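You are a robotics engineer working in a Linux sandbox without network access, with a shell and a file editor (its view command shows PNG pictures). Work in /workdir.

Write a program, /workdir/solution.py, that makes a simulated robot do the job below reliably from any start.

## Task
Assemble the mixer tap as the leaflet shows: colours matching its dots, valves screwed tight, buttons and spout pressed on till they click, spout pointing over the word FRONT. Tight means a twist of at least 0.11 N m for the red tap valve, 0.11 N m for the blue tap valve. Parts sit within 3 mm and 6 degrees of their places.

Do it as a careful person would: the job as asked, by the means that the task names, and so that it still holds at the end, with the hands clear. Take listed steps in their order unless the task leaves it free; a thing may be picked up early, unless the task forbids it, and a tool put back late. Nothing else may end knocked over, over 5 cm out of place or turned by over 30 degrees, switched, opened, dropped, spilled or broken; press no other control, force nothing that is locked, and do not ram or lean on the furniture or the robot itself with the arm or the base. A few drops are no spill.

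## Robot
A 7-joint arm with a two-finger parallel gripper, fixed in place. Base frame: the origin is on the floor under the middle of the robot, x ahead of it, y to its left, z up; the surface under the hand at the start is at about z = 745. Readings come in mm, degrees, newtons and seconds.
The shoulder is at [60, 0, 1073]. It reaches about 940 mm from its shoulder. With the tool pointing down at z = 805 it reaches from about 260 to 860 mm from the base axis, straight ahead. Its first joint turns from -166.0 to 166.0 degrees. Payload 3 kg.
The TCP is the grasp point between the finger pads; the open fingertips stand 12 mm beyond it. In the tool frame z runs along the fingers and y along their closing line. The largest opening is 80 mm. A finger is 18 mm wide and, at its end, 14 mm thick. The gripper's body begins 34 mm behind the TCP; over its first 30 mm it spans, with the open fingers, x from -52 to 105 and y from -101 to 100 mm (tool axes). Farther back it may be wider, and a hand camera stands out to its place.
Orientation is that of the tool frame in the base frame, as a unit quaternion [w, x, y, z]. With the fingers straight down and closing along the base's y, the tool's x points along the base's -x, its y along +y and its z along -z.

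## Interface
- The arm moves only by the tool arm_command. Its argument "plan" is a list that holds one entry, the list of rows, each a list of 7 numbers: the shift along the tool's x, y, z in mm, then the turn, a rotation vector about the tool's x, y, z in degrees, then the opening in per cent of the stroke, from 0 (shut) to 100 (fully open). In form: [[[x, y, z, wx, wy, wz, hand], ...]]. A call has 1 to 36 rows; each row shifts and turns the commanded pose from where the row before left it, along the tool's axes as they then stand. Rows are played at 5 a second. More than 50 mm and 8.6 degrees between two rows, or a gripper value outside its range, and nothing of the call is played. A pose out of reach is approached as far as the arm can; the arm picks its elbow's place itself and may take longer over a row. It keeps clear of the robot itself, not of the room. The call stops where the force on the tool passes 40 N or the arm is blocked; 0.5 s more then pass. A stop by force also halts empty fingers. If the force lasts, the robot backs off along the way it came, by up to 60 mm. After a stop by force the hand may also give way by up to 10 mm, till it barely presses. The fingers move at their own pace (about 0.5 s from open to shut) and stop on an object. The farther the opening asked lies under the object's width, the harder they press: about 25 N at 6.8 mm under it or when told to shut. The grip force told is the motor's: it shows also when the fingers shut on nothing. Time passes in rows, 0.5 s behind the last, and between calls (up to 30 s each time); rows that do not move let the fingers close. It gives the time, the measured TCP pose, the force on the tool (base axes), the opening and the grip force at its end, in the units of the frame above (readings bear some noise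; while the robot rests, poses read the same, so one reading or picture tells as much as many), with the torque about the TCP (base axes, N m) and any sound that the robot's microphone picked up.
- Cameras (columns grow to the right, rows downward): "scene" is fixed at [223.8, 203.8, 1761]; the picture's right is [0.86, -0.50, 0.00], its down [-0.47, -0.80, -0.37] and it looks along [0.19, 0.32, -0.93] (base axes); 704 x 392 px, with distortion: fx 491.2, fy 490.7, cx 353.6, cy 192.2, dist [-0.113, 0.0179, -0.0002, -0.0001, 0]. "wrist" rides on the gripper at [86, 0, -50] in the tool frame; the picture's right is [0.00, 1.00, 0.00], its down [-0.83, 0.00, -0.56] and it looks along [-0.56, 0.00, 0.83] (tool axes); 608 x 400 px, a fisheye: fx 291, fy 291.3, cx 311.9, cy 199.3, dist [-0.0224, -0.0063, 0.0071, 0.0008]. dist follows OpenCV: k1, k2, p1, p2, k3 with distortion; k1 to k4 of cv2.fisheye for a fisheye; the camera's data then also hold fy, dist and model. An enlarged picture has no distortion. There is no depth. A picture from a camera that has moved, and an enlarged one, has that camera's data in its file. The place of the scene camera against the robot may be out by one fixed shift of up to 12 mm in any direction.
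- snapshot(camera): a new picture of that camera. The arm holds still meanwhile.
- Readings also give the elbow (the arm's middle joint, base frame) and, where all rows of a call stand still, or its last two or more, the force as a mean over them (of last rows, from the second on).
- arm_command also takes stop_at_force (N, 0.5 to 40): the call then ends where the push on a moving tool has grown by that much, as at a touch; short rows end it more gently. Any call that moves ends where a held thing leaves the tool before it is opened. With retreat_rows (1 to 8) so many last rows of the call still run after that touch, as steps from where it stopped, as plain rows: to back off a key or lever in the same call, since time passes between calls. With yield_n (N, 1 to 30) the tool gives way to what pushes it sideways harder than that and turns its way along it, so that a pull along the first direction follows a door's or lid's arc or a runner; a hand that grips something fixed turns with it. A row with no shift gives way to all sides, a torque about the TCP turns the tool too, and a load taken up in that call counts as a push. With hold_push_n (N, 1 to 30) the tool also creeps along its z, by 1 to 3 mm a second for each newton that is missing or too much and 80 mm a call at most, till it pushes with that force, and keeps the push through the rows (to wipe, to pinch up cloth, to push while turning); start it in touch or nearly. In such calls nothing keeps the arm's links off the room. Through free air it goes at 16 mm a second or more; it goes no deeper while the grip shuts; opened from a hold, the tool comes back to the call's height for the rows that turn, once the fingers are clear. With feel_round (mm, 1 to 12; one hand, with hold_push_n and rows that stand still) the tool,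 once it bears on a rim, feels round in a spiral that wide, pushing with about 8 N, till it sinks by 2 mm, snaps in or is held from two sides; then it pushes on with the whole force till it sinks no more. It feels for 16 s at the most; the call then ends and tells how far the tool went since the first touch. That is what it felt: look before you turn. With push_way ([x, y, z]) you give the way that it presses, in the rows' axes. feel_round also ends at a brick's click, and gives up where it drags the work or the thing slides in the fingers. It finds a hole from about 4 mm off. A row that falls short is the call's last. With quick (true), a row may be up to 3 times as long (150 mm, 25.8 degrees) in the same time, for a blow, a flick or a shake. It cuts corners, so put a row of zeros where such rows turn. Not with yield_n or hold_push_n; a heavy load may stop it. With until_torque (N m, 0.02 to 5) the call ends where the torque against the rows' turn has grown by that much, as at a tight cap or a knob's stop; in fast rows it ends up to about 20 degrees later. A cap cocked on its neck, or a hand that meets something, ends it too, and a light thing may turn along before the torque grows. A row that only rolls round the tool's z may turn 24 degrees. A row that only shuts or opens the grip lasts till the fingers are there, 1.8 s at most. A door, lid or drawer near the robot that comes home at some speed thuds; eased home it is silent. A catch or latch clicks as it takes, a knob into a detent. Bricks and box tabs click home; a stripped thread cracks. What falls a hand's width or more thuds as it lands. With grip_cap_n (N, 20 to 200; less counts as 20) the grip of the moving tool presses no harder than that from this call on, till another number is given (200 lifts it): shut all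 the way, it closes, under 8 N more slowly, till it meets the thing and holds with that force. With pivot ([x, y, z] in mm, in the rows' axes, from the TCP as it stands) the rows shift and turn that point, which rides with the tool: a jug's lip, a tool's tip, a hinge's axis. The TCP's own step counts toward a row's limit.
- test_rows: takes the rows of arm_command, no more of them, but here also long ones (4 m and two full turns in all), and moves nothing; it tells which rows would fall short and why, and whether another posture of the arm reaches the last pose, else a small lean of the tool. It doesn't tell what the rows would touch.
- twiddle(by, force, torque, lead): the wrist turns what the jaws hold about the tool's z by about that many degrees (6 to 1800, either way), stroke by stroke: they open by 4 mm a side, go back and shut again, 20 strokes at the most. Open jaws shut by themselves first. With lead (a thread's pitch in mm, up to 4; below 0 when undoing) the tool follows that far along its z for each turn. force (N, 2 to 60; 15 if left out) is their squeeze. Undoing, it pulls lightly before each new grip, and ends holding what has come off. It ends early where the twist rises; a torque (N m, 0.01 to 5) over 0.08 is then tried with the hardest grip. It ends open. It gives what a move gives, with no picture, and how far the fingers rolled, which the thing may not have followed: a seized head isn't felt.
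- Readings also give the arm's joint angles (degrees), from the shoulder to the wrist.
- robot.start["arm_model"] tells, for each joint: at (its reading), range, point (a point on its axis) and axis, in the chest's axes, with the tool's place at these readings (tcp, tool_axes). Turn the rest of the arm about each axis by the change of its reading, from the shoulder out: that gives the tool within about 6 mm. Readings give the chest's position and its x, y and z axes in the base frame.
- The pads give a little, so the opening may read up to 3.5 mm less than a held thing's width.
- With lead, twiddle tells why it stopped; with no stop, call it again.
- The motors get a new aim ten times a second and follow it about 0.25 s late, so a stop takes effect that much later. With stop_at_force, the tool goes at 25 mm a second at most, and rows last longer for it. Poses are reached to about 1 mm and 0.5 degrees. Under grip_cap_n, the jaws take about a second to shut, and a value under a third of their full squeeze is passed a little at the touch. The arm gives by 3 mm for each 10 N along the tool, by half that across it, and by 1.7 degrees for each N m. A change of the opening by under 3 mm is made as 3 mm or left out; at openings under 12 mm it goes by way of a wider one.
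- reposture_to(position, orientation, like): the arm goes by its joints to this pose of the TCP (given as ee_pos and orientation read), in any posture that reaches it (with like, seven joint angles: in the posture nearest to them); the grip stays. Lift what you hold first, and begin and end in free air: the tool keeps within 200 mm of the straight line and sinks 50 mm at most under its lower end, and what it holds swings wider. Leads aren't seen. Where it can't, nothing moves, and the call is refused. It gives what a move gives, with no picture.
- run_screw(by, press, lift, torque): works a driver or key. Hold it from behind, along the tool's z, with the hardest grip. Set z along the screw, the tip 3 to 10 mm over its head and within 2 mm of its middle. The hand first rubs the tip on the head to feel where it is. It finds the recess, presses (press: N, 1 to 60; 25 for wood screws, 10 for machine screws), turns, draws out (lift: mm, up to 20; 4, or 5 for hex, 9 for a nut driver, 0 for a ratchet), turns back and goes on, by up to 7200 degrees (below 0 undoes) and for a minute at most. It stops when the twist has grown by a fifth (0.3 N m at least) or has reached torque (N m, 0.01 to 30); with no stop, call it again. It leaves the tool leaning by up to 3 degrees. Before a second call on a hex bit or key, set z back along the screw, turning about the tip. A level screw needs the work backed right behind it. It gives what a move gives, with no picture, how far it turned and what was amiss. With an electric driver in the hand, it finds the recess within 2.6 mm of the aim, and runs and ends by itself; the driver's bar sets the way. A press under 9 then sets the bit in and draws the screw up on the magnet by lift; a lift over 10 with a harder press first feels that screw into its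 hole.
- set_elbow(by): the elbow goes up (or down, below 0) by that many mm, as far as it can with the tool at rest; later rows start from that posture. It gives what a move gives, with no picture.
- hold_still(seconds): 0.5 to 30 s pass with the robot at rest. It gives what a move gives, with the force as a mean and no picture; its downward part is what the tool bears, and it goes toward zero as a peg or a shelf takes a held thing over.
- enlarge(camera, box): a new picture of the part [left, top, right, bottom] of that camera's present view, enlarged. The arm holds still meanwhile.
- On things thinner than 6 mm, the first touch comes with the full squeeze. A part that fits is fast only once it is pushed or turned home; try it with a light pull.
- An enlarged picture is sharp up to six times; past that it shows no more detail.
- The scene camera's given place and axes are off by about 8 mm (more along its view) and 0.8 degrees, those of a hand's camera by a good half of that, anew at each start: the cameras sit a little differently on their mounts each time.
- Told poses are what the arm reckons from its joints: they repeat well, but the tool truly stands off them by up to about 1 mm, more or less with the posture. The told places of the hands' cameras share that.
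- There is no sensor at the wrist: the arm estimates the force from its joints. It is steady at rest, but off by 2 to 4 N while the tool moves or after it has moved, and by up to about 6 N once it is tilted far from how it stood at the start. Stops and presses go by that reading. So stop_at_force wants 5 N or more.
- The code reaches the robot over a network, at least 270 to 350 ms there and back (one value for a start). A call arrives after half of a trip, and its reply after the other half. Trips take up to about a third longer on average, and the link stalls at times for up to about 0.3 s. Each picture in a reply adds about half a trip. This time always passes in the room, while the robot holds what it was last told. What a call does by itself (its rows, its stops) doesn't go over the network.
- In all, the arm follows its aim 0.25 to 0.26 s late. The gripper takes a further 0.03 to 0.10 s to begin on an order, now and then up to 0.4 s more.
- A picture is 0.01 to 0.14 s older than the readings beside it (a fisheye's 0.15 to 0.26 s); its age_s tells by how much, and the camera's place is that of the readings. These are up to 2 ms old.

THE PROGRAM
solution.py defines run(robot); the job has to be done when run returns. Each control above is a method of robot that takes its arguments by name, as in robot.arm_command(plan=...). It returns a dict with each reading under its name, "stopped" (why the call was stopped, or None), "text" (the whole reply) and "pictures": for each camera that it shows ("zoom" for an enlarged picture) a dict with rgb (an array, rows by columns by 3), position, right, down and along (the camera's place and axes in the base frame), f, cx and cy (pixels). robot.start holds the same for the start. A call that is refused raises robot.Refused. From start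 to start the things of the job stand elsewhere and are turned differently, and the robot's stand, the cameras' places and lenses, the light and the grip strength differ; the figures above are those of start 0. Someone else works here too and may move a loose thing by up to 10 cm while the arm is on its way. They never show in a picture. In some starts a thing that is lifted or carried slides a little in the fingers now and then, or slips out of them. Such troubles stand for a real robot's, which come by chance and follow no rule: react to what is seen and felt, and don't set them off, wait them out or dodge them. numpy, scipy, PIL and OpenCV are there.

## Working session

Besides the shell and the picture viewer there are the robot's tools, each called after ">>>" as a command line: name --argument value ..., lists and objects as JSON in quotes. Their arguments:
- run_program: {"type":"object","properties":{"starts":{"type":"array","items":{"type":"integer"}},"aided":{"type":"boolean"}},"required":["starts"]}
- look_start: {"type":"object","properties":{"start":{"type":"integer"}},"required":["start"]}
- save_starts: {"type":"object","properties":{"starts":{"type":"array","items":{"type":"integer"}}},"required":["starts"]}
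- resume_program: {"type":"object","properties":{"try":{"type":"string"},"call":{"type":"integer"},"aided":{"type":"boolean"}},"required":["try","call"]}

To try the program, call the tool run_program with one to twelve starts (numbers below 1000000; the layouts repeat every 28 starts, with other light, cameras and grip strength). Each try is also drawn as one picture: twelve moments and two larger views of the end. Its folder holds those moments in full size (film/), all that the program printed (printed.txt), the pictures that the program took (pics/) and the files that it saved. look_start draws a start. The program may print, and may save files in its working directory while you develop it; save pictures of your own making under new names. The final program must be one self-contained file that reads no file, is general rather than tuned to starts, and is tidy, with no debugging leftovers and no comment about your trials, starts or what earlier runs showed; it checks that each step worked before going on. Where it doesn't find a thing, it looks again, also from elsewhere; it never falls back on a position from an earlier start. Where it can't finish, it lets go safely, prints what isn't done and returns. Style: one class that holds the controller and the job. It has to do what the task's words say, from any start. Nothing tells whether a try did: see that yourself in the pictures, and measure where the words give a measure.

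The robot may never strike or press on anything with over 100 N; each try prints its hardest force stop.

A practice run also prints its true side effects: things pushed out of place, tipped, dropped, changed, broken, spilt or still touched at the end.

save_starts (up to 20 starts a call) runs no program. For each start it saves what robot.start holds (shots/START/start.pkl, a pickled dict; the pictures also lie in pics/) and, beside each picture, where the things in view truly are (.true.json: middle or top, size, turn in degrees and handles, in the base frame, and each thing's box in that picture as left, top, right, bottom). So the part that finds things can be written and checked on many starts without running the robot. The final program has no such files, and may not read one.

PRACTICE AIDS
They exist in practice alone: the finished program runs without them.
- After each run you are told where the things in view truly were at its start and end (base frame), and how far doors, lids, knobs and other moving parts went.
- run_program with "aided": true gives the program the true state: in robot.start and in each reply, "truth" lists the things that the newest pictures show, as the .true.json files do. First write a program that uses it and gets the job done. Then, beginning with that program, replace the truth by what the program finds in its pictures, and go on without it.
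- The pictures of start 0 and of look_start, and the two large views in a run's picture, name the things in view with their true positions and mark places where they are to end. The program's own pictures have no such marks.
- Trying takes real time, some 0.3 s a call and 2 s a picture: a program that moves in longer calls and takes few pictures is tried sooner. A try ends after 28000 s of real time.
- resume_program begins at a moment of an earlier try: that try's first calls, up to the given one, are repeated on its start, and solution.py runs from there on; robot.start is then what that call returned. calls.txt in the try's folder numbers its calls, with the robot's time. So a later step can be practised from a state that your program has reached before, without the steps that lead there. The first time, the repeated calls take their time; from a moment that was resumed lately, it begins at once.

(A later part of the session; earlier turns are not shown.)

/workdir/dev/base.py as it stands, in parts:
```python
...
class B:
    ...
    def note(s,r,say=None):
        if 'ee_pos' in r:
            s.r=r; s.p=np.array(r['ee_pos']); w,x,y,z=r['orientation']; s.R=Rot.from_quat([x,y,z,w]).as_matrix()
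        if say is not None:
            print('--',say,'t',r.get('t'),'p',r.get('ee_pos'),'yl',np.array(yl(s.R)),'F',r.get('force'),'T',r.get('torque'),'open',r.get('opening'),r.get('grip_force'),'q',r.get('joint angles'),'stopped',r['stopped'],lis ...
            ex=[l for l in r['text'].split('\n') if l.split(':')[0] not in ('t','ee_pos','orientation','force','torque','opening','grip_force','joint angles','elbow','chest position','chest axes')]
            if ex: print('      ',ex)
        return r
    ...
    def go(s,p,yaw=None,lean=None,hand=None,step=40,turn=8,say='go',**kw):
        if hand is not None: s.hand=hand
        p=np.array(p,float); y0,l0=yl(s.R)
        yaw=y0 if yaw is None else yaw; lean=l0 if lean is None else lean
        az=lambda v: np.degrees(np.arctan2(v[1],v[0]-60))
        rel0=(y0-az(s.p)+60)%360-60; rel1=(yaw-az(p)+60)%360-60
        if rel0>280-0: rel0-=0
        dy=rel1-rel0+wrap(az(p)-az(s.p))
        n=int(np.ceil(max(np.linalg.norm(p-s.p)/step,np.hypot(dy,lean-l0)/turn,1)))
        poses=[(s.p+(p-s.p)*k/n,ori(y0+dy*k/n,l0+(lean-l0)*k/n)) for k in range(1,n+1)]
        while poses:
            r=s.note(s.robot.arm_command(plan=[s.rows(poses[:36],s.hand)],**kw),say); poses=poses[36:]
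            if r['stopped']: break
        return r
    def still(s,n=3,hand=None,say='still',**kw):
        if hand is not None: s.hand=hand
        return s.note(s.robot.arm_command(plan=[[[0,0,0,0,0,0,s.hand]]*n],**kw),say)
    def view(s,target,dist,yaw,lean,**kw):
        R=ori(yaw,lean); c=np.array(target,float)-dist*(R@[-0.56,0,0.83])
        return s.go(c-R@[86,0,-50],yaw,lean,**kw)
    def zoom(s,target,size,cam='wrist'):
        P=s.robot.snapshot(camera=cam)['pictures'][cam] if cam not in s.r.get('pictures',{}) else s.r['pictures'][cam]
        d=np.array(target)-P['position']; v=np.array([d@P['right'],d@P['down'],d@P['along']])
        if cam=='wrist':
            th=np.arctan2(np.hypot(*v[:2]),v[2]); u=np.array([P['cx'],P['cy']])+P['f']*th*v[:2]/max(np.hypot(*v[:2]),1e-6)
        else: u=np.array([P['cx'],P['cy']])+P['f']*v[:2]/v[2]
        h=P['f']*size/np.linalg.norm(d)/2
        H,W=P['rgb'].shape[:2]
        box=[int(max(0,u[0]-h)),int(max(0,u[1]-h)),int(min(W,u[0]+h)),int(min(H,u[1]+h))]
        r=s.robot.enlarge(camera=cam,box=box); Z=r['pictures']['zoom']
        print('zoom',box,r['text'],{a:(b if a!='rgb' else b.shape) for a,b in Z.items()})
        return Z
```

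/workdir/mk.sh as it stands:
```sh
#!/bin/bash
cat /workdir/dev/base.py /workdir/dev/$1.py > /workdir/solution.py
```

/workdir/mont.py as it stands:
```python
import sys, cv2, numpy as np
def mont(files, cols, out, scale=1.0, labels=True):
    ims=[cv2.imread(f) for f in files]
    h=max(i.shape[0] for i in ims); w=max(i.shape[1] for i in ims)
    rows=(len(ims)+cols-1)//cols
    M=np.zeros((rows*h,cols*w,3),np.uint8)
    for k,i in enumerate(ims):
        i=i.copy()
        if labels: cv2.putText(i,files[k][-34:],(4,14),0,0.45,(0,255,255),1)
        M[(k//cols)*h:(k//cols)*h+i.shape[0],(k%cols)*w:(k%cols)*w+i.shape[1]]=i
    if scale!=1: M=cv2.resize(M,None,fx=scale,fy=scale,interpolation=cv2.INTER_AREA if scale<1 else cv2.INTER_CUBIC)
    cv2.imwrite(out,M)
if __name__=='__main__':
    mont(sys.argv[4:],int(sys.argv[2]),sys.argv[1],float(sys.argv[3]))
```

```bash
cd /workdir; d=$(ls -d runs/* | tail -1); cat $d/printed.txt | cut -c1-420; ls $d/pics
```

```text
[{'name': 'tap shroud', 'centre': [301.0, 689.0, 784.0], 'size': [36.0, 36.0, 27.0], 'yaw': -35.0, 'tilt': 0, 'foot_top_z': [771.0, 798.0]}, {'name': 'cross handle', 'centre': [750.0, 170.0, 781.0], 'size': [58.0, 58.0, 16.0], 'yaw': -45.0, 'tilt': 0, 'foot_top_z': [773.0, 789.0]}, {'name': 'tap shroud', 'centre': [235.0, 734.0, 784.0], 'size': [36.0, 36.0, 27.0], 'yaw': -35.0, 'tilt': 0, 'foot_top_z': [771.0, 798.0]
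{'tap shroud0': array([301., 689., 784.]), 'cross handle1': array([750., 170., 781.]), 'tap shroud2': array([235., 734., 784.]), 'cross handle3': array([817., 237., 781.]), 'red tap valve4': array([264., 635., 788.]), 'red index button5': array([269., 784., 778.]), 'blue tap valve6': array([198., 681., 788.]), 'blue index button7': array([335., 738., 778.]), 'tap spout8': array([724., 278., 819.]), 'tap body9': array
-- go t 1.9 p [466.9, 333.0, 1038.5] yl [-134.82    0.26] F [-1.1, -0.6, -0.6] T [0.15, -0.11, -0.14] open 79.9 0.0 q [47.9, -1.6, -8.5, 125.4, -0.3, 56.5, -5.6] stopped None []
       ["joints allow a turn about the tool's z of: [120.0, -200.0]"]
1.6378960609436035
dict_keys(['stopped', 'text', 't', 'ee_pos', 'orientation', 'force', 'torque', 'opening', 'grip_force', 'joint angles', 'elbow', "joints allow a turn about the tool's z of", 'chest position', 'chest axes', 'truth', 'pictures'])
-- still t 3.4 p [466.8, 333.0, 1038.5] yl [-135.08    0.15] F [-0.7, -0.7, -1.1] T [0.19, -0.09, -0.15] open 79.9 0.1 q [47.9, -1.7, -8.5, 125.4, -0.5, 56.4, -5.3] stopped None []
       ['mean force: [-0.94, -0.66, -1.17]', "joints allow a turn about the tool's z of: [120.0, -200.0]"]
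zoom [171, 59, 452, 340] 1.79 times; it has an f, cx and cy of its own {'position': array([ 405.1,  272.2, 1089.6]), 'right': array([-0.71,  0.71, -0.  ]), 'down': array([0.58, 0.59, 0.56]), 'along': array([ 0.4 ,  0.39, -0.83]), 'f': 520.1, 'cx': 304.9, 'cy': 303.4, 'age_s': 0.191, 'rgb': (608, 608, 3)}
-- go t 12.6 p [506.6, 373.7, 1054.9] yl [46.53 35.04] F [-0.8, -0.5, 0.3] T [0.01, -0.22, 0.01] open 79.9 0.0 q [-53.5, -68.8, 78.1, 131.4, 96.6, 64.6, 119.1] stopped None []
       ["joints allow a turn about the tool's z of: [0.0, -330.0]"]
zoom [171, 61, 453, 343] 1.77 times; it has an f, cx and cy of its own {'position': array([ 534.7,  403.8, 1145.1]), 'right': array([ 0.73, -0.69,  0.  ]), 'down': array([-0.69, -0.73, -0.01]), 'along': array([ 0.01,  0.01, -1.  ]), 'f': 515.5, 'cx': 303.6, 'cy': 296.7, 'age_s': 0.19, 'rgb': (608, 608, 3)}
-- go t 14.7 p [506.8, 373.4, 1054.5] yl [46.68 35.06] F [0.0, -1.0, -0.1] T [0.17, -0.23, 0.0] open 79.9 0.1 q [-53.5, -68.7, 78.2, 131.4, 96.5, 64.6, 119.0] stopped None []
       ['out of reach, approached as far as the arm can: row 1 (row 1: joint 7 at its end (1 is at the shoulder); short by 38.0 mm and 2.0 degrees)', "joints allow a turn about the tool's z of: [0.0, -330.0]"]
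zoom [201, 166, 269, 234] 7.79 times; it has an f, cx and cy of its own {'position': array([ 534.7,  403.8, 1145.1]), 'right': array([ 0.73, -0.69,  0.  ]), 'down': array([-0.69, -0.73, -0.01]), 'along': array([ 0.01,  0.01, -1.  ]), 'f': 2268.1, 'cx': 930.5, 'cy': 298.1, 'age_s': 0.189, 'rgb': (608, 608, 3)}
-- go t 17.3 p [506.9, 372.4, 925.4] yl [45.38 34.34] F [-2.4, -1.1, 0.4] T [0.12, -0.38, -0.13] open 79.9 0.2 q [-57.1, -72.6, 94.3, 133.0, 112.2, 57.5, 113.0] stopped None []
       ["joints allow a turn about the tool's z of: [10.0, -330.0]"]
zoom [253, 140, 369, 256] 5.09 times; it has an f, cx and cy of its own {'position': array([ 536.3,  403.4, 1015.8]), 'right': array([ 0.71, -0.7 ,  0.  ]), 'down': array([-0.7 , -0.71,  0.  ]), 'along': array([ 0., -0., -1.]), 'f': 1480.8, 'cx': 308.6, 'cy': 311.0, 'age_s': 0.204, 'rgb': (608, 608, 3)}
-- go t 20.7 p [417.5, 463.1, 988.7] yl [57.66 30.72] F [0.0, -1.5, 0.1] T [0.01, -0.27, -0.14] open 79.9 0.1 q [-43.5, -55.3, 90.2, 130.5, 91.2, 49.7, 118.6] stopped None []
       ['out of reach, approached as far as the arm can: row 5 (row 5: joint 7 at its end (1 is at the shoulder); short by 27.0 mm and 2.0 degrees)', "joints allow a turn about the tool's z of: [0.0, -80.0]"]
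-- go t 21.8 p [413.2, 466.9, 990.1] yl [58.12 30.74] F [-1.0, -0.9, 0.8] T [0.17, -0.32, -0.14] open 79.9 0.0 q [-42.9, -51.0, 91.4, 130.4, 88.6, 46.0, 118.8] stopped None []
       ['out of reach, approached as far as the arm can: row 1 (row 1: joint 7 at its end (1 is at the shoulder); short by 30.0 mm and 2.0 degrees)', "joints allow a turn about the tool's z of: [0.0, -350.0]"]
zoom [18, 30, 201, 213] 0.94 times; it has an f, cx and cy of its own {'position': array([ 438.6,  507.6, 1077.7]), 'right': array([ 0.85, -0.53, -0.  ]), 'down': array([-0.53, -0.85,  0.06]), 'along': array([-0.03, -0.05, -1.  ]), 'f': 273.6, 'cx': 586.5, 'cy': 586.5, 'age_s': 0.195, 'rgb': (608, 608, 3)}
-- go t 28.7 p [250.0, 560.5, 900.8] yl [-107.98   -0.16] F [0.1, -0.2, 0.3] T [0.1, 0.07, 0.06] open 79.9 0.0 q [-51.2, -39.9, 117.9, 115.3, 45.3, 53.0, -29.8] stopped None []
       ["joints allow a turn about the tool's z of: [110.0, -200.0]"]
-- go t 29.9 p [259.1, 618.5, 873.2] yl [-108.15  -14.83] F [-1.4, 0.8, -0.2] T [-0.32, -0.07, -0.16] open 79.9 0.0 q [-56.9, -44.4, 126.7, 111.8, 59.5, 36.5, -37.1] stopped None []
       ["joints allow a turn about the tool's z of: [160.0, -190.0]"]
zoom [225, 110, 398, 283] 3.28 times; it has an f, cx and cy of its own {'position': array([228.6, 526.9, 899.6]), 'right': array([-0.95,  0.31, -0.  ]), 'down': array([0.2 , 0.62, 0.76]), 'along': array([ 0.24,  0.72, -0.65]), 'f': 955.3, 'cx': 305.4, 'cy': 314.1, 'age_s': 0.208, 'rgb': (608, 608, 3)}
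-- go t 33.0 p [399.6, 479.9, 998.5] yl [-108.23   -0.36] F [-0.1, 0.1, 0.4] T [-0.15, 0.03, -0.05] open 79.9 0.0 q [-59.0, -32.4, 105.8, 113.6, 36.4, 61.6, -41.3] stopped None []
       ["joints allow a turn about the tool's z of: [170.0, -180.0]"]
-- go t 39.6 p [541.0, 265.5, 1001.4] yl [35.84 27.79] F [-1.3, -0.3, -0.3] T [0.17, -0.17, 0.04] open 79.9 0.1 q [-60.8, -57.6, 83.6, 135.7, 87.7, 55.1, 118.7] stopped None []
       ['out of reach, approached as far as the arm can: row 29 (row 29: joint 7 at its end (1 is at the shoulder); short by 9.0 mm and 8.0 degrees)', "joints allow a turn about the tool's z of: [0.0, -330.0]"]
-- go t 41.2 p [615.0, 217.7, 978.6] yl [26.09 31.03] F [0.0, -0.9, -0.1] T [0.08, -0.12, 0.04] open 79.9 0.0 q [-77.0, -52.7, 94.0, 128.6, 90.8, 45.6, 118.7] stopped None []
       ['out of reach, approached as far as the arm can: row 3 (row 3: joint 7 at its end (1 is at the shoulder); short by 11.0 mm and 1.0 degrees)', "joints allow a turn about the tool's z of: [0.0, -330.0]"]
zoom [374, 93, 452, 170] 6.17 times; it has an f, cx and cy of its own {'position': array([ 657.3,  239.4, 1066.4]), 'right': array([ 0.44, -0.9 ,  0.  ]), 'down': array([-0.9 , -0.44,  0.06]), 'along': array([-0.05, -0.03, -1.  ]), 'f': 1795.5, 'cx': -391.0, 'cy': 774.4, 'age_s': 0.21, 'rgb': (608, 608, 3)}
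zoom [175, 0, 433, 220] 1.76 times; it has an f, cx and cy of its own {'position': array([ 657.3,  239.4, 1066.4]), 'right': array([ 0.44, -0.9 ,  0.  ]), 'down': array([-0.9 , -0.44,  0.06]), 'along': array([-0.05, -0.03, -1.  ]), 'f': 512.3, 'cx': 326.4, 'cy': 521.4, 'age_s': 0.206, 'rgb': (608, 608, 3)}
000_scene.json
000_scene.png
000_wrist.json
000_wrist.png
003_wrist.json
003_wrist.png
004_zoom.json
004_zoom.png
007_wrist.json
007_wrist.png
008_zoom.json
008_zoom.png
010_wrist.json
010_wrist.png
011_zoom.json
011_zoom.png
013_wrist.json
013_wrist.png
015_zoom.json
015_zoom.png
018_wrist.json
018_wrist.png
019_zoom.json
019_zoom.png
023_wrist.json
023_wrist.png
024_zoom.json
024_zoom.png
029_wrist.json
029_wrist.png
030_zoom.json
030_zoom.png
031_wrist.json
031_wrist.png
032_zoom.json
032_zoom.png
```

```bash
cd /workdir; python3 mont.py pics/m1.png 3 1 runs/005_start7/pics/{004,008,015,024,030,032}_zoom.png; python3 mont.py pics/m2.png 3 1 runs/005_start7/pics/{003,007,013,023,029,000}_wrist.png
```

```text
(no output)
```

View /workdir/pics/m1.png

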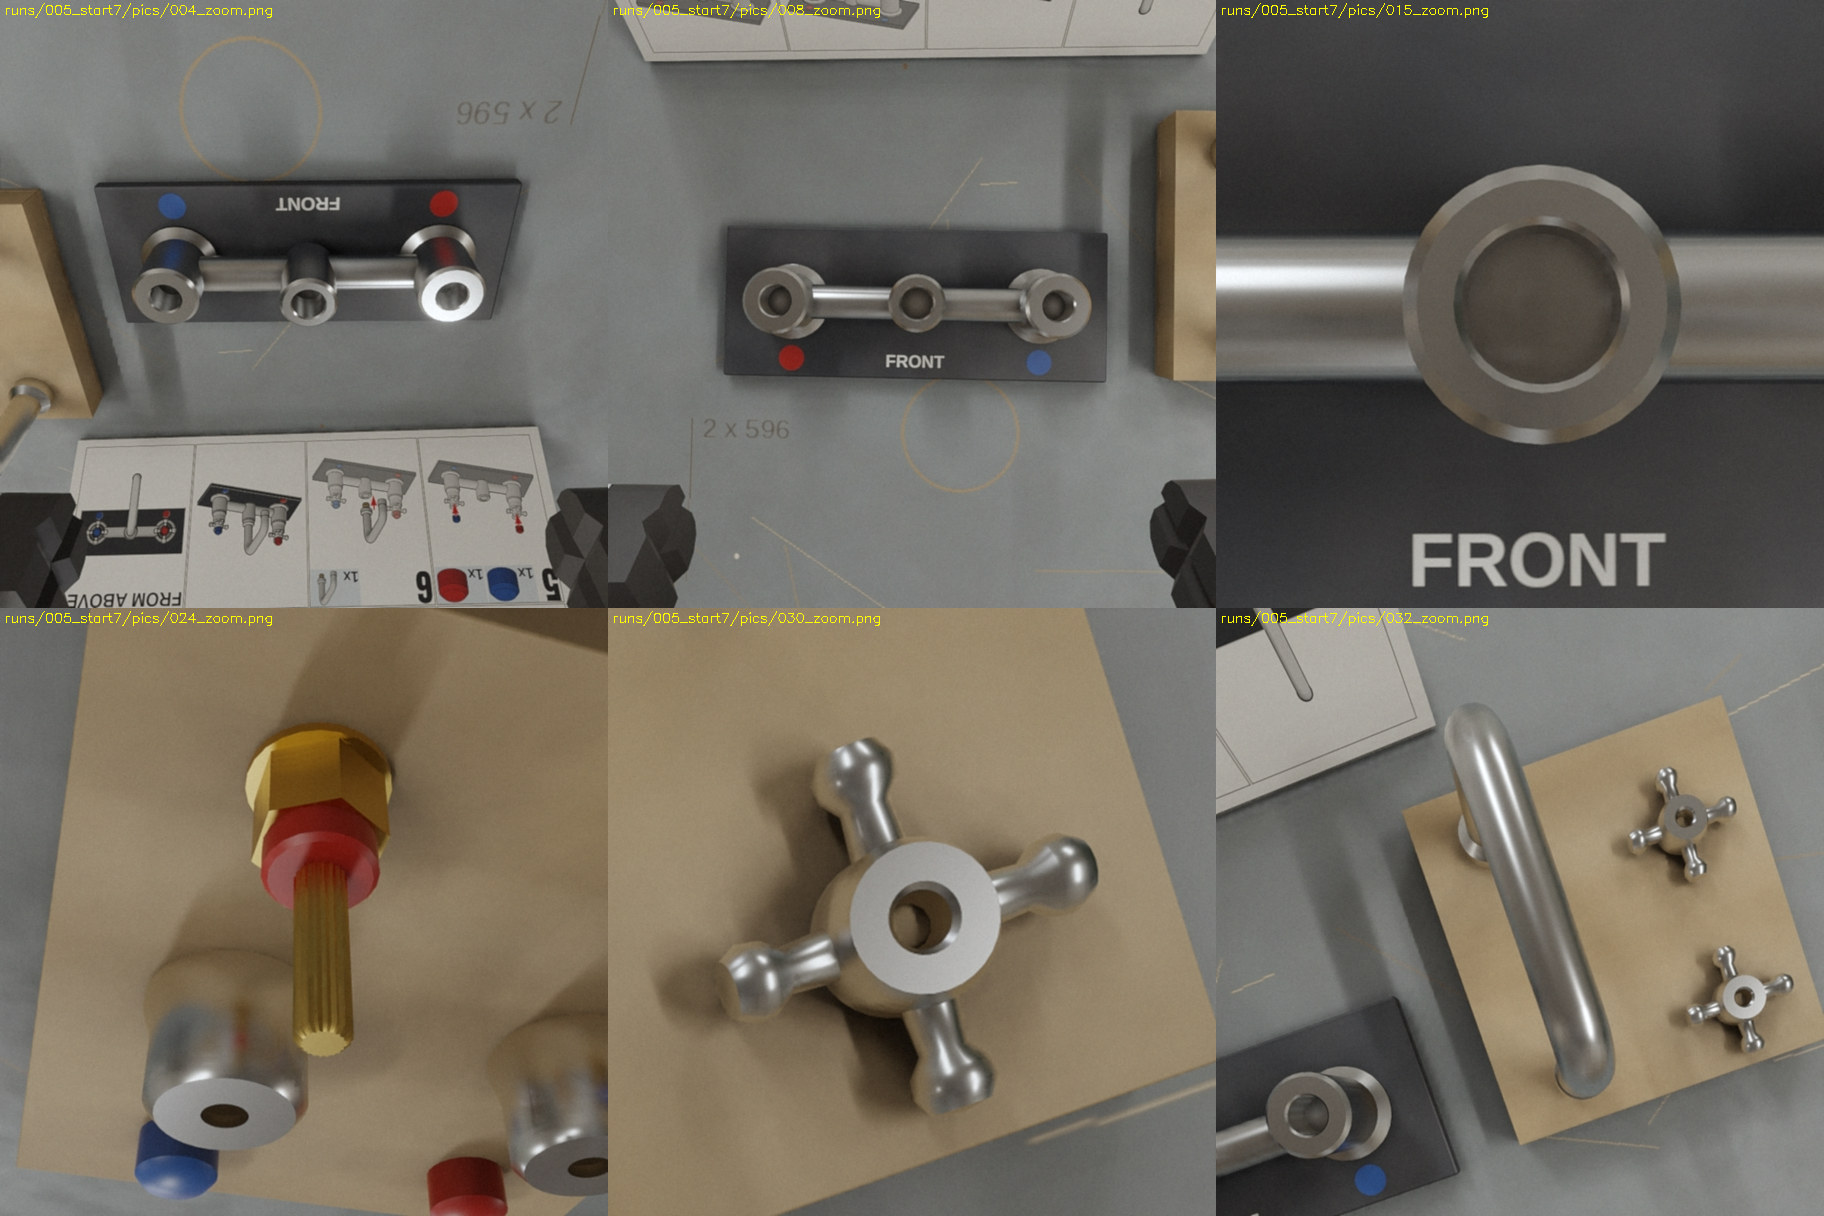

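View /workdir/pics/m2.png

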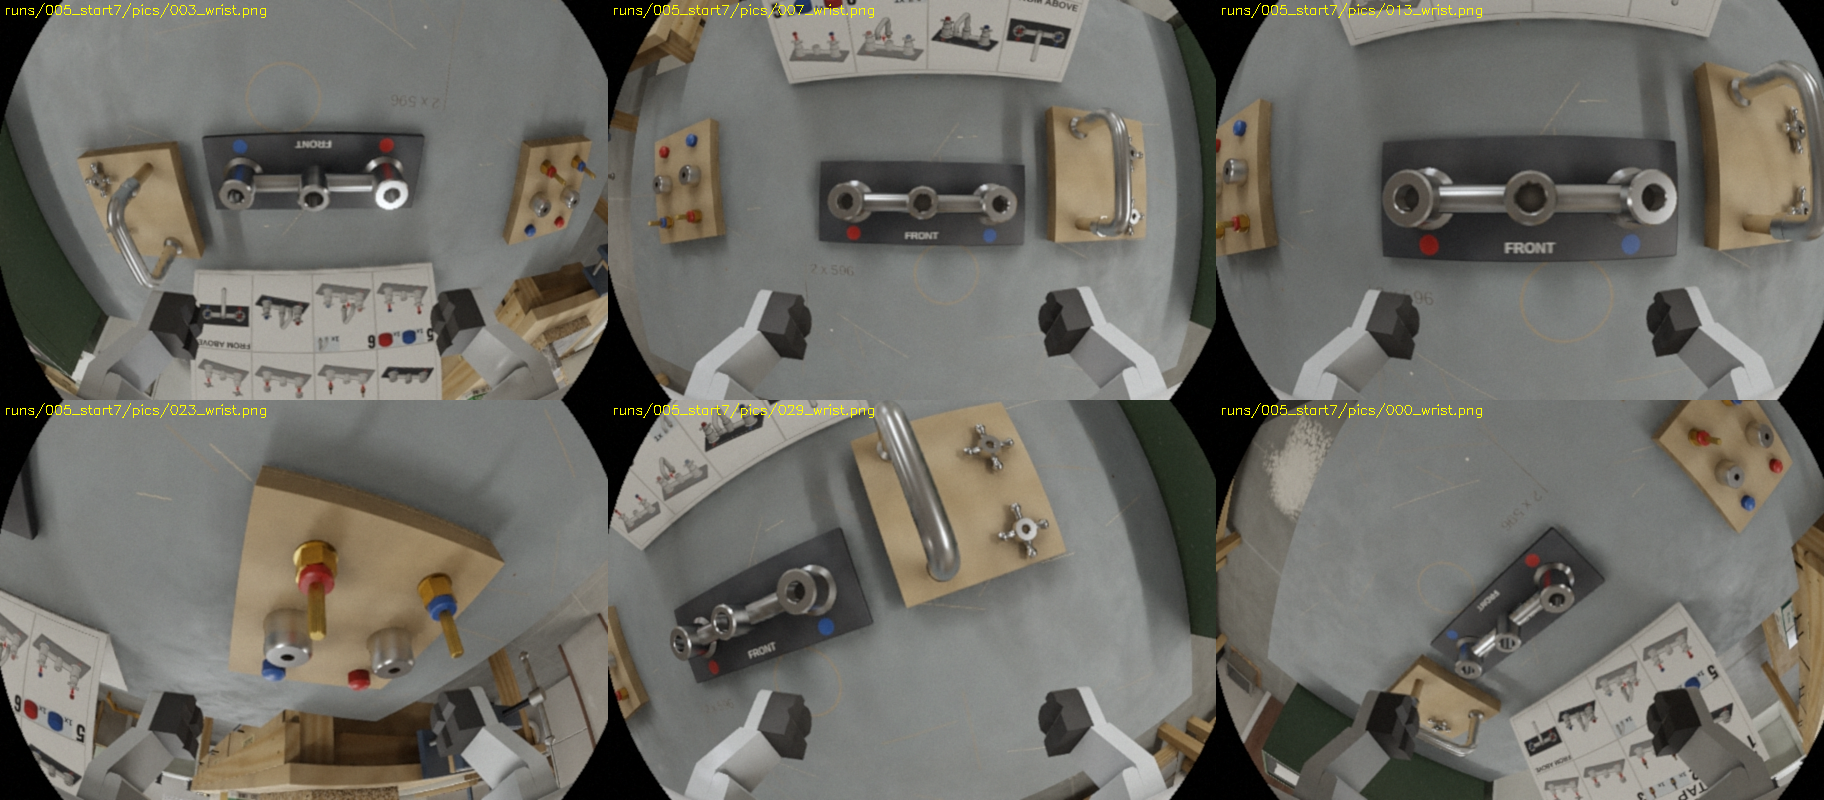

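```bash
cd /workdir; python3 - <<'E'
s=open('dev/base.py').read()
s=s.replace("""rel0=(y0-az(s.p)+60)%360-60; rel1=(yaw-az(p)+60)%360-60
        if rel0>280-0: rel0-=0""","""rel0=(y0-az(s.p)-45)%360+45; rel1=(yaw-az(p)-45)%360+45""")
s=s.replace("""'chest position','chest axes')]""","""'chest position','chest axes',"joints allow a turn about the tool's z of")]""")
s=s.replace("""print('zoom',box,r['text'],{a:(b if a!='rgb' else b.shape) for a,b in Z.items()})""","""print('zoom',box,r['text'][:10])""")
open('dev/base.py','w').write(s)
E
cat > dev/e2.py <<'E'
def run(robot):
    s=B(robot)
    body=np.array([608,332,815.]); ex=np.array([1,-1,0])/2**.5; ey=np.array([1,1,0])/2**.5
    c=robot.start['pictures']['scene']['position']
    p=np.array([330,440,1000.])
    for yaw in (175,265,355):
        s.go(p,yaw,0); s.still()
        s.zoom(p+[0,0,110],330,'scene')
        s.zoom(p+[0,0,30],150,'scene')
    s.go(p,265,-20,hand=30); s.still()
    s.zoom(p+[0,0,50],230,'scene')
    robot.enlarge(camera='wrist',box=[200,250,420,400])
    s.go(p,225,0,hand=100); s.still()
    robot.enlarge(camera='wrist',box=[110,270,230,390])
    for yaw,lean,d in [(225,0,260),(225,-30,260),(150,10,260),(300,10,260),(385,30,260),(385,0,260)]:
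        s.view(body-[0,0,30],d,yaw,lean); s.still()
        s.zoom(body-[0,0,30],300)
    s.go([500,250,1000],225,0)
    # spout and handles from the right side
    h=np.array([820,99,781.])
    s.go([650,100,1000],315,0)
    s.view(h,200,315,-20); s.still()
    s.zoom(h,75)
    s.zoom([795,208,819],220)
    s.view(h,200,375,30); s.still()
    s.zoom(h,75)
    s.go([650,100,1000],315,0)
    s.go([400,350,1000],225,0)
    v=np.array([312,539,797.])
    s.view(v,200,200,-35); s.still()
    s.zoom(v,80)
    s.zoom([357,586,785],70)
    s.zoom([399,629,778],50)
    s.view([357,586,785],220,400,34); s.still()
    s.zoom(v,50)
    s.zoom([357,586,785],50)
    s.zoom([399,629,778],50)
    s.zoom([325,610,771],260)
E
./mk.sh e2
```

```text
(no output)
```

>>> run_program --starts '[12]' --aided true

```text
start 12: the program ran to its end; ended at 104 s after 82 calls; force stops 0; side effects: none; picture: runs/006_start12/film.png
truly, at the start (base frame, mm): tap shroud middle [357.0, 586.0, 784.0], turned -44.0 degrees; cross handle middle [820.0, 99.0, 781.0], turned -45.0 degrees; tap shroud middle [299.0, 642.0, 784.0], turned -44.0 degrees; cross handle middle [887.0, 166.0, 781.0], turned -45.0 degrees; red tap valve middle [312.0, 539.0, 788.0], turned -44.0 degrees; red index button middle [341.0, 685.0, 778.0], turned -44.0 degrees; blue tap valve middle [254.0, 595.0, 788.0], turned -44.0 degrees; blue index button middle [399.0, 629.0, 778.0], turned -44.0 degrees; tap spout middle [795.0, 208.0, 819.0], turned -45.0 degrees; valve holder middle [325.0, 610.0, 758.0], turned -44.0 degrees; tap body middle [608.0, 332.0, 780.0], turned -45.0 degrees
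truly, at the end (base frame, mm): tap shroud middle [357.0, 586.0, 784.0], turned -44.0 degrees; cross handle middle [820.0, 99.0, 781.0], turned -45.0 degrees; tap shroud middle [299.0, 642.0, 784.0], turned -44.0 degrees; cross handle middle [887.0, 166.0, 781.0], turned -45.0 degrees; red tap valve middle [312.0, 539.0, 788.0], turned -44.0 degrees; red index button middle [341.0, 685.0, 778.0], turned -44.0 degrees; blue tap valve middle [254.0, 595.0, 788.0], turned -44.0 degrees; blue index button middle [399.0, 629.0, 778.0], turned -44.0 degrees; tap spout middle [795.0, 208.0, 819.0], turned -45.0 degrees; valve holder middle [325.0, 610.0, 758.0], turned -44.0 degrees; tap body middle [608.0, 332.0, 780.0], turned -45.0 degrees; mixer tap leaflet middle [753.0, 561.0, 878.0], turned -47.0 degrees
.21, 0.14] open 80.0 0.1 q [21.3, 13.0, -12.3, 112.7, 3.4, 54.6, -128.0] stopped None []
-- go t 69.9 p [823.0, 61.6, 903.5] yl [-45.26 -15.82] F [-1.3, -1.9, 0.2] T [0.12, 0.12, 0.02] open 80.0 0.1 q [3.3, 68.3, -5.1, 33.0, 16.1, 90.0, -135.4] stopped None []
       ['out of reach, approached as far as the arm can: row 6 (row 6: the arm is stretched; short by 13.0 mm and 1.0 degrees)']
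-- still t 71.3 p [823.1, 61.9, 904.2] yl [-45.26 -15.82] F [-1.6, -2.1, 0.0] T [0.17, 0.05, 0.0] open 80.0 0.0 q [3.3, 68.2, -5.1, 33.0, 16.1, 90.1, -135.4] stopped None []
       ['mean force: [-1.59, -2.14, 0.06]']
zoom [219, 93, 330, 205] 4.98 times
zoom [92, 141, 338, 387] 1.57 times
-- go t 76.2 p [785.9, 89.9, 894.2] yl [15.19 29.69] F [0.8, -0.1, -0.8] T [0.0, 0.24, 0.15] open 80.0 0.2 q [-4.5, 36.3, 11.7, 106.1, -6.3, 8.9, -186.2] stopped None []
-- still t 77.6 p [785.9, 90.1, 894.1] yl [15.19 29.69] F [1.0, 0.1, -0.7] T [-0.01, 0.27, 0.14] open 80.0 0.0 q [-4.6, 36.3, 11.7, 106.1, -6.3, 9.0, -186.1] stopped None []
       ['mean force: [0.93, 0.06, -0.79]']
zoom [257, 142, 366, 251] 5.43 times
-- go t 81.2 p [649.6, 99.9, 999.9] yl [-45.03   0.12] F [-0.5, -1.6, -1.3] T [0.07, 0.23, 0.06] open 80.0 0.0 q [15.2, 12.6, -5.9, 113.2, 1.7, 54.0, -126.5] stopped None []
-- go t 84.5 p [400.4, 349.2, 1000.9] yl [-135.44   -0.26] F [0.0, -0.8, -0.4] T [0.04, 0.43, -0.06] open 80.0 0.1 q [33.7, -5.3, 12.0, 135.9, 1.5, 49.0, 0.1] stopped None []
-- go t 87.8 p [228.8, 508.0, 878.1] yl [-159.77  -34.49] F [0.3, 0.5, 0.6] T [-0.13, 0.24, 0.23] open 80.0 0.1 q [85.9, 14.2, -12.4, 135.4, -70.6, 25.9, 118.0] stopped None []
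-- still t 89.3 p [228.3, 508.0, 877.9] yl [-159.67  -34.59] F [1.0, 0.4, 0.7] T [-0.11, 0.21, 0.17] open 80.0 0.1 q [85.8, 14.2, -12.2, 135.4, -70.8, 26.0, 118.1] stopped None []
       ['mean force: [1.01, 0.48, 0.66]']
zoom [254, 141, 369, 256] 5.13 times
zoom [304, 171, 381, 248] 7.68 times
zoom [338, 197, 383, 242] 7.79 times
-- go t 98.3 p [323.4, 557.6, 915.8] yl [40.28 34.1 ] F [-0.5, 0.0, -0.9] T [0.07, 0.34, 0.11] open 80.0 0.0 q [29.6, 22.4, 33.6, 123.8, -82.6, 21.7, -87.5] stopped None []
-- still t 99.7 p [323.3, 558.4, 915.7] yl [40.14 34.18] F [-0.4, 0.4, 0.0] T [-0.03, 0.39, 0.11] open 80.0 0.0 q [29.7, 22.5, 33.5, 123.6, -82.6, 22.0, -87.2] stopped None []
       ['mean force: [-0.39, 0.34, 0.0]']
zoom [288, 252, 355, 318] 7.79 times
zoom [280, 165, 345, 230] 7.79 times
zoom [274, 92, 336, 154] 7.79 times
zoom [106, 50, 423, 367] 1.33 times
```

```bash
cd /workdir; d=$(ls -d runs/* | tail -1); grep -v still $d/printed.txt | grep -v 'mean force' | cut -c1-220; ls $d/pics/*zoom.png | xargs -n1 basename | tr '\n' ' '
```

```text
-- go t 1.1 p [329.5, 439.7, 1000.2] yl [175.3   -0.11] F [0.4, -1.1, 0.6] T [0.29, 0.28, 0.06] open 80.0 0.2 q [57.1, -0.4, 1.4, 130.3, -0.1, 50.2, 63.3] stopped None []
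zoom [233, 0, 475, 171] 2.22 times
zoom [299, 56, 408, 165] 3.53 times
-- go t 7.5 p [329.5, 439.8, 1000.3] yl [-95.11  -0.09] F [0.0, -0.7, 0.5] T [0.01, 0.21, 0.12] open 80.0 0.2 q [55.5, -0.6, 3.1, 130.4, -0.2, 49.9, -26.2] stopped None []
zoom [233, 0, 475, 171] 2.22 times
zoom [299, 56, 408, 165] 3.53 times
-- go t 14.2 p [330.0, 440.2, 1000.3] yl [-4.82 -0.23] F [-0.1, -2.2, 0.6] T [0.19, 0.26, 0.01] open 80.0 0.1 q [53.8, -0.3, 4.6, 130.1, 0.4, 50.3, -117.0] stopped None []
zoom [233, 0, 475, 171] 2.22 times
zoom [299, 56, 408, 165] 3.53 times
-- go t 20.9 p [329.8, 440.0, 1000.0] yl [-94.75 -19.96] F [1.7, -1.7, -0.5] T [0.32, 0.3, 0.19] open 23.9 0.0 q [50.7, -6.0, 7.2, 142.5, 21.7, 27.2, -45.1] stopped None []
zoom [270, 12, 438, 180] 2.28 times
-- go t 25.8 p [330.0, 440.0, 1000.0] yl [-135.23    0.13] F [-1.2, -0.7, 0.3] T [0.18, 0.15, 0.07] open 80.0 0.1 q [45.7, -0.3, 12.8, 130.1, -0.2, 50.4, 13.8] stopped None []
-- go t 30.2 p [566.5, 289.6, 949.7] yl [-134.82    0.15] F [-1.3, 0.1, -0.6] T [0.08, 0.23, -0.11] open 80.0 0.1 q [35.5, 14.5, -5.8, 118.6, 1.9, 47.1, -16.6] stopped None []
zoom [144, 31, 479, 366] 1.36 times
-- go t 34.7 p [512.4, 236.1, 898.6] yl [-135.15  -29.93] F [-0.3, -0.9, -1.2] T [0.04, 0.18, 0.07] open 80.0 0.1 q [14.4, 9.5, 21.4, 141.4, 82.5, 1.8, -92.2] stopped None []
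zoom [143, 31, 477, 365] 1.36 times
-- go t 40.5 p [582.1, 347.2, 958.8] yl [150.22  10.21] F [-0.6, -1.8, -0.9] T [0.13, 0.09, 0.13] open 80.0 0.1 q [56.1, 25.5, -27.9, 102.8, 23.4, 61.8, 47.3] stopped None []
zoom [144, 32, 478, 366] 1.37 times
-- go t 47.4 p [623.0, 306.0, 959.3] yl [-59.86   9.87] F [-0.5, -1.4, 0.1] T [0.21, 0.17, 0.05] open 80.0 0.1 q [41.7, 23.1, -12.2, 104.9, -6.5, 52.6, -85.6] stopped None []
zoom [144, 29, 479, 364] 1.35 times
-- go t 53.0 p [579.8, 318.3, 958.1] yl [25.16 30.22] F [0.9, -1.1, 0.3] T [0.14, 0.27, 0.26] open 80.0 0.1 q [27.8, 12.1, 1.0, 132.8, -24.5, 5.5, -152.8] stopped None []
zoom [142, 30, 477, 366] 1.35 times
-- go t 57.0 p [661.8, 357.4, 951.0] yl [24.96 -0.26] F [0.8, -2.4, 1.0] T [0.11, 0.25, 0.13] open 80.0 0.1 q [22.5, 33.9, 10.0, 88.4, -6.0, 58.5, -171.0] stopped None []
zoom [145, 29, 480, 365] 1.35 times
-- go t 64.2 p [499.7, 250.8, 1000.3] yl [-135.23    0.04] F [0.1, -1.3, -0.6] T [0.14, 0.26, 0.02] open 80.0 0.1 q [32.8, -1.9, -3.1, 132.1, -0.3, 50.0, -14.8] stopped None []
-- go t 67.4 p [650.2, 100.2, 1001.1] yl [-44.56   0.  ] F [-1.2, -1.6, 0.3] T [0.26, 0.21, 0.14] open 80.0 0.1 q [21.3, 13.0, -12.3, 112.7, 3.4, 54.6, -128.0] stopped None []
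-- go t 69.9 p [823.0, 61.6, 903.5] yl [-45.26 -15.82] F [-1.3, -1.9, 0.2] T [0.12, 0.12, 0.02] open 80.0 0.1 q [3.3, 68.3, -5.1, 33.0, 16.1, 90.0, -135.4] stopped None []
       ['out of reach, approached as far as the arm can: row 6 (row 6: the arm is stretched; short by 13.0 mm and 1.0 degrees)']
zoom [219, 93, 330, 205] 4.98 times
zoom [92, 141, 338, 387] 1.57 times
-- go t 76.2 p [785.9, 89.9, 894.2] yl [15.19 29.69] F [0.8, -0.1, -0.8] T [0.0, 0.24, 0.15] open 80.0 0.2 q [-4.5, 36.3, 11.7, 106.1, -6.3, 8.9, -186.2] stopped None []
zoom [257, 142, 366, 251] 5.43 times
-- go t 81.2 p [649.6, 99.9, 999.9] yl [-45.03   0.12] F [-0.5, -1.6, -1.3] T [0.07, 0.23, 0.06] open 80.0 0.0 q [15.2, 12.6, -5.9, 113.2, 1.7, 54.0, -126.5] stopped None []
-- go t 84.5 p [400.4, 349.2, 1000.9] yl [-135.44   -0.26] F [0.0, -0.8, -0.4] T [0.04, 0.43, -0.06] open 80.0 0.1 q [33.7, -5.3, 12.0, 135.9, 1.5, 49.0, 0.1] stopped None []
-- go t 87.8 p [228.8, 508.0, 878.1] yl [-159.77  -34.49] F [0.3, 0.5, 0.6] T [-0.13, 0.24, 0.23] open 80.0 0.1 q [85.9, 14.2, -12.4, 135.4, -70.6, 25.9, 118.0] stopped None []
zoom [254, 141, 369, 256] 5.13 times
zoom [304, 171, 381, 248] 7.68 times
zoom [338, 197, 383, 242] 7.79 times
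-- go t 98.3 p [323.4, 557.6, 915.8] yl [40.28 34.1 ] F [-0.5, 0.0, -0.9] T [0.07, 0.34, 0.11] open 80.0 0.0 q [29.6, 22.4, 33.6, 123.8, -82.6, 21.7, -87.5] stopped None []
zoom [288, 252, 355, 318] 7.79 times
zoom [280, 165, 345, 230] 7.79 times
zoom [274, 92, 336, 154] 7.79 times
zoom [106, 50, 423, 367] 1.33 times
004_zoom.png 006_zoom.png 011_zoom.png 013_zoom.png 018_zoom.png 020_zoom.png 025_zoom.png 026_zoom.png 029_zoom.png 034_zoom.png 039_zoom.png 044_zoom.png 049_zoom.png 054_zoom.png 059_zoom.png 067_zoom.png 069_zoom.png 074_zoom.png 082_zoom.png 084_zoom.png 086_zoom.png 091_zoom.png 093_zoom.png 095_zoom.png 097_zoom.png 
```

```bash
cd /workdir; P=runs/006_start12/pics; python3 mont.py pics/m1.png 3 1 $P/{004,011,018,006,013,020,025,026,029}_zoom.png; python3 mont.py pics/m2.png 3 1 $P/{067,069,074,082,084,086,091,093,095}_zoom.png
```

```text
(no output)
```

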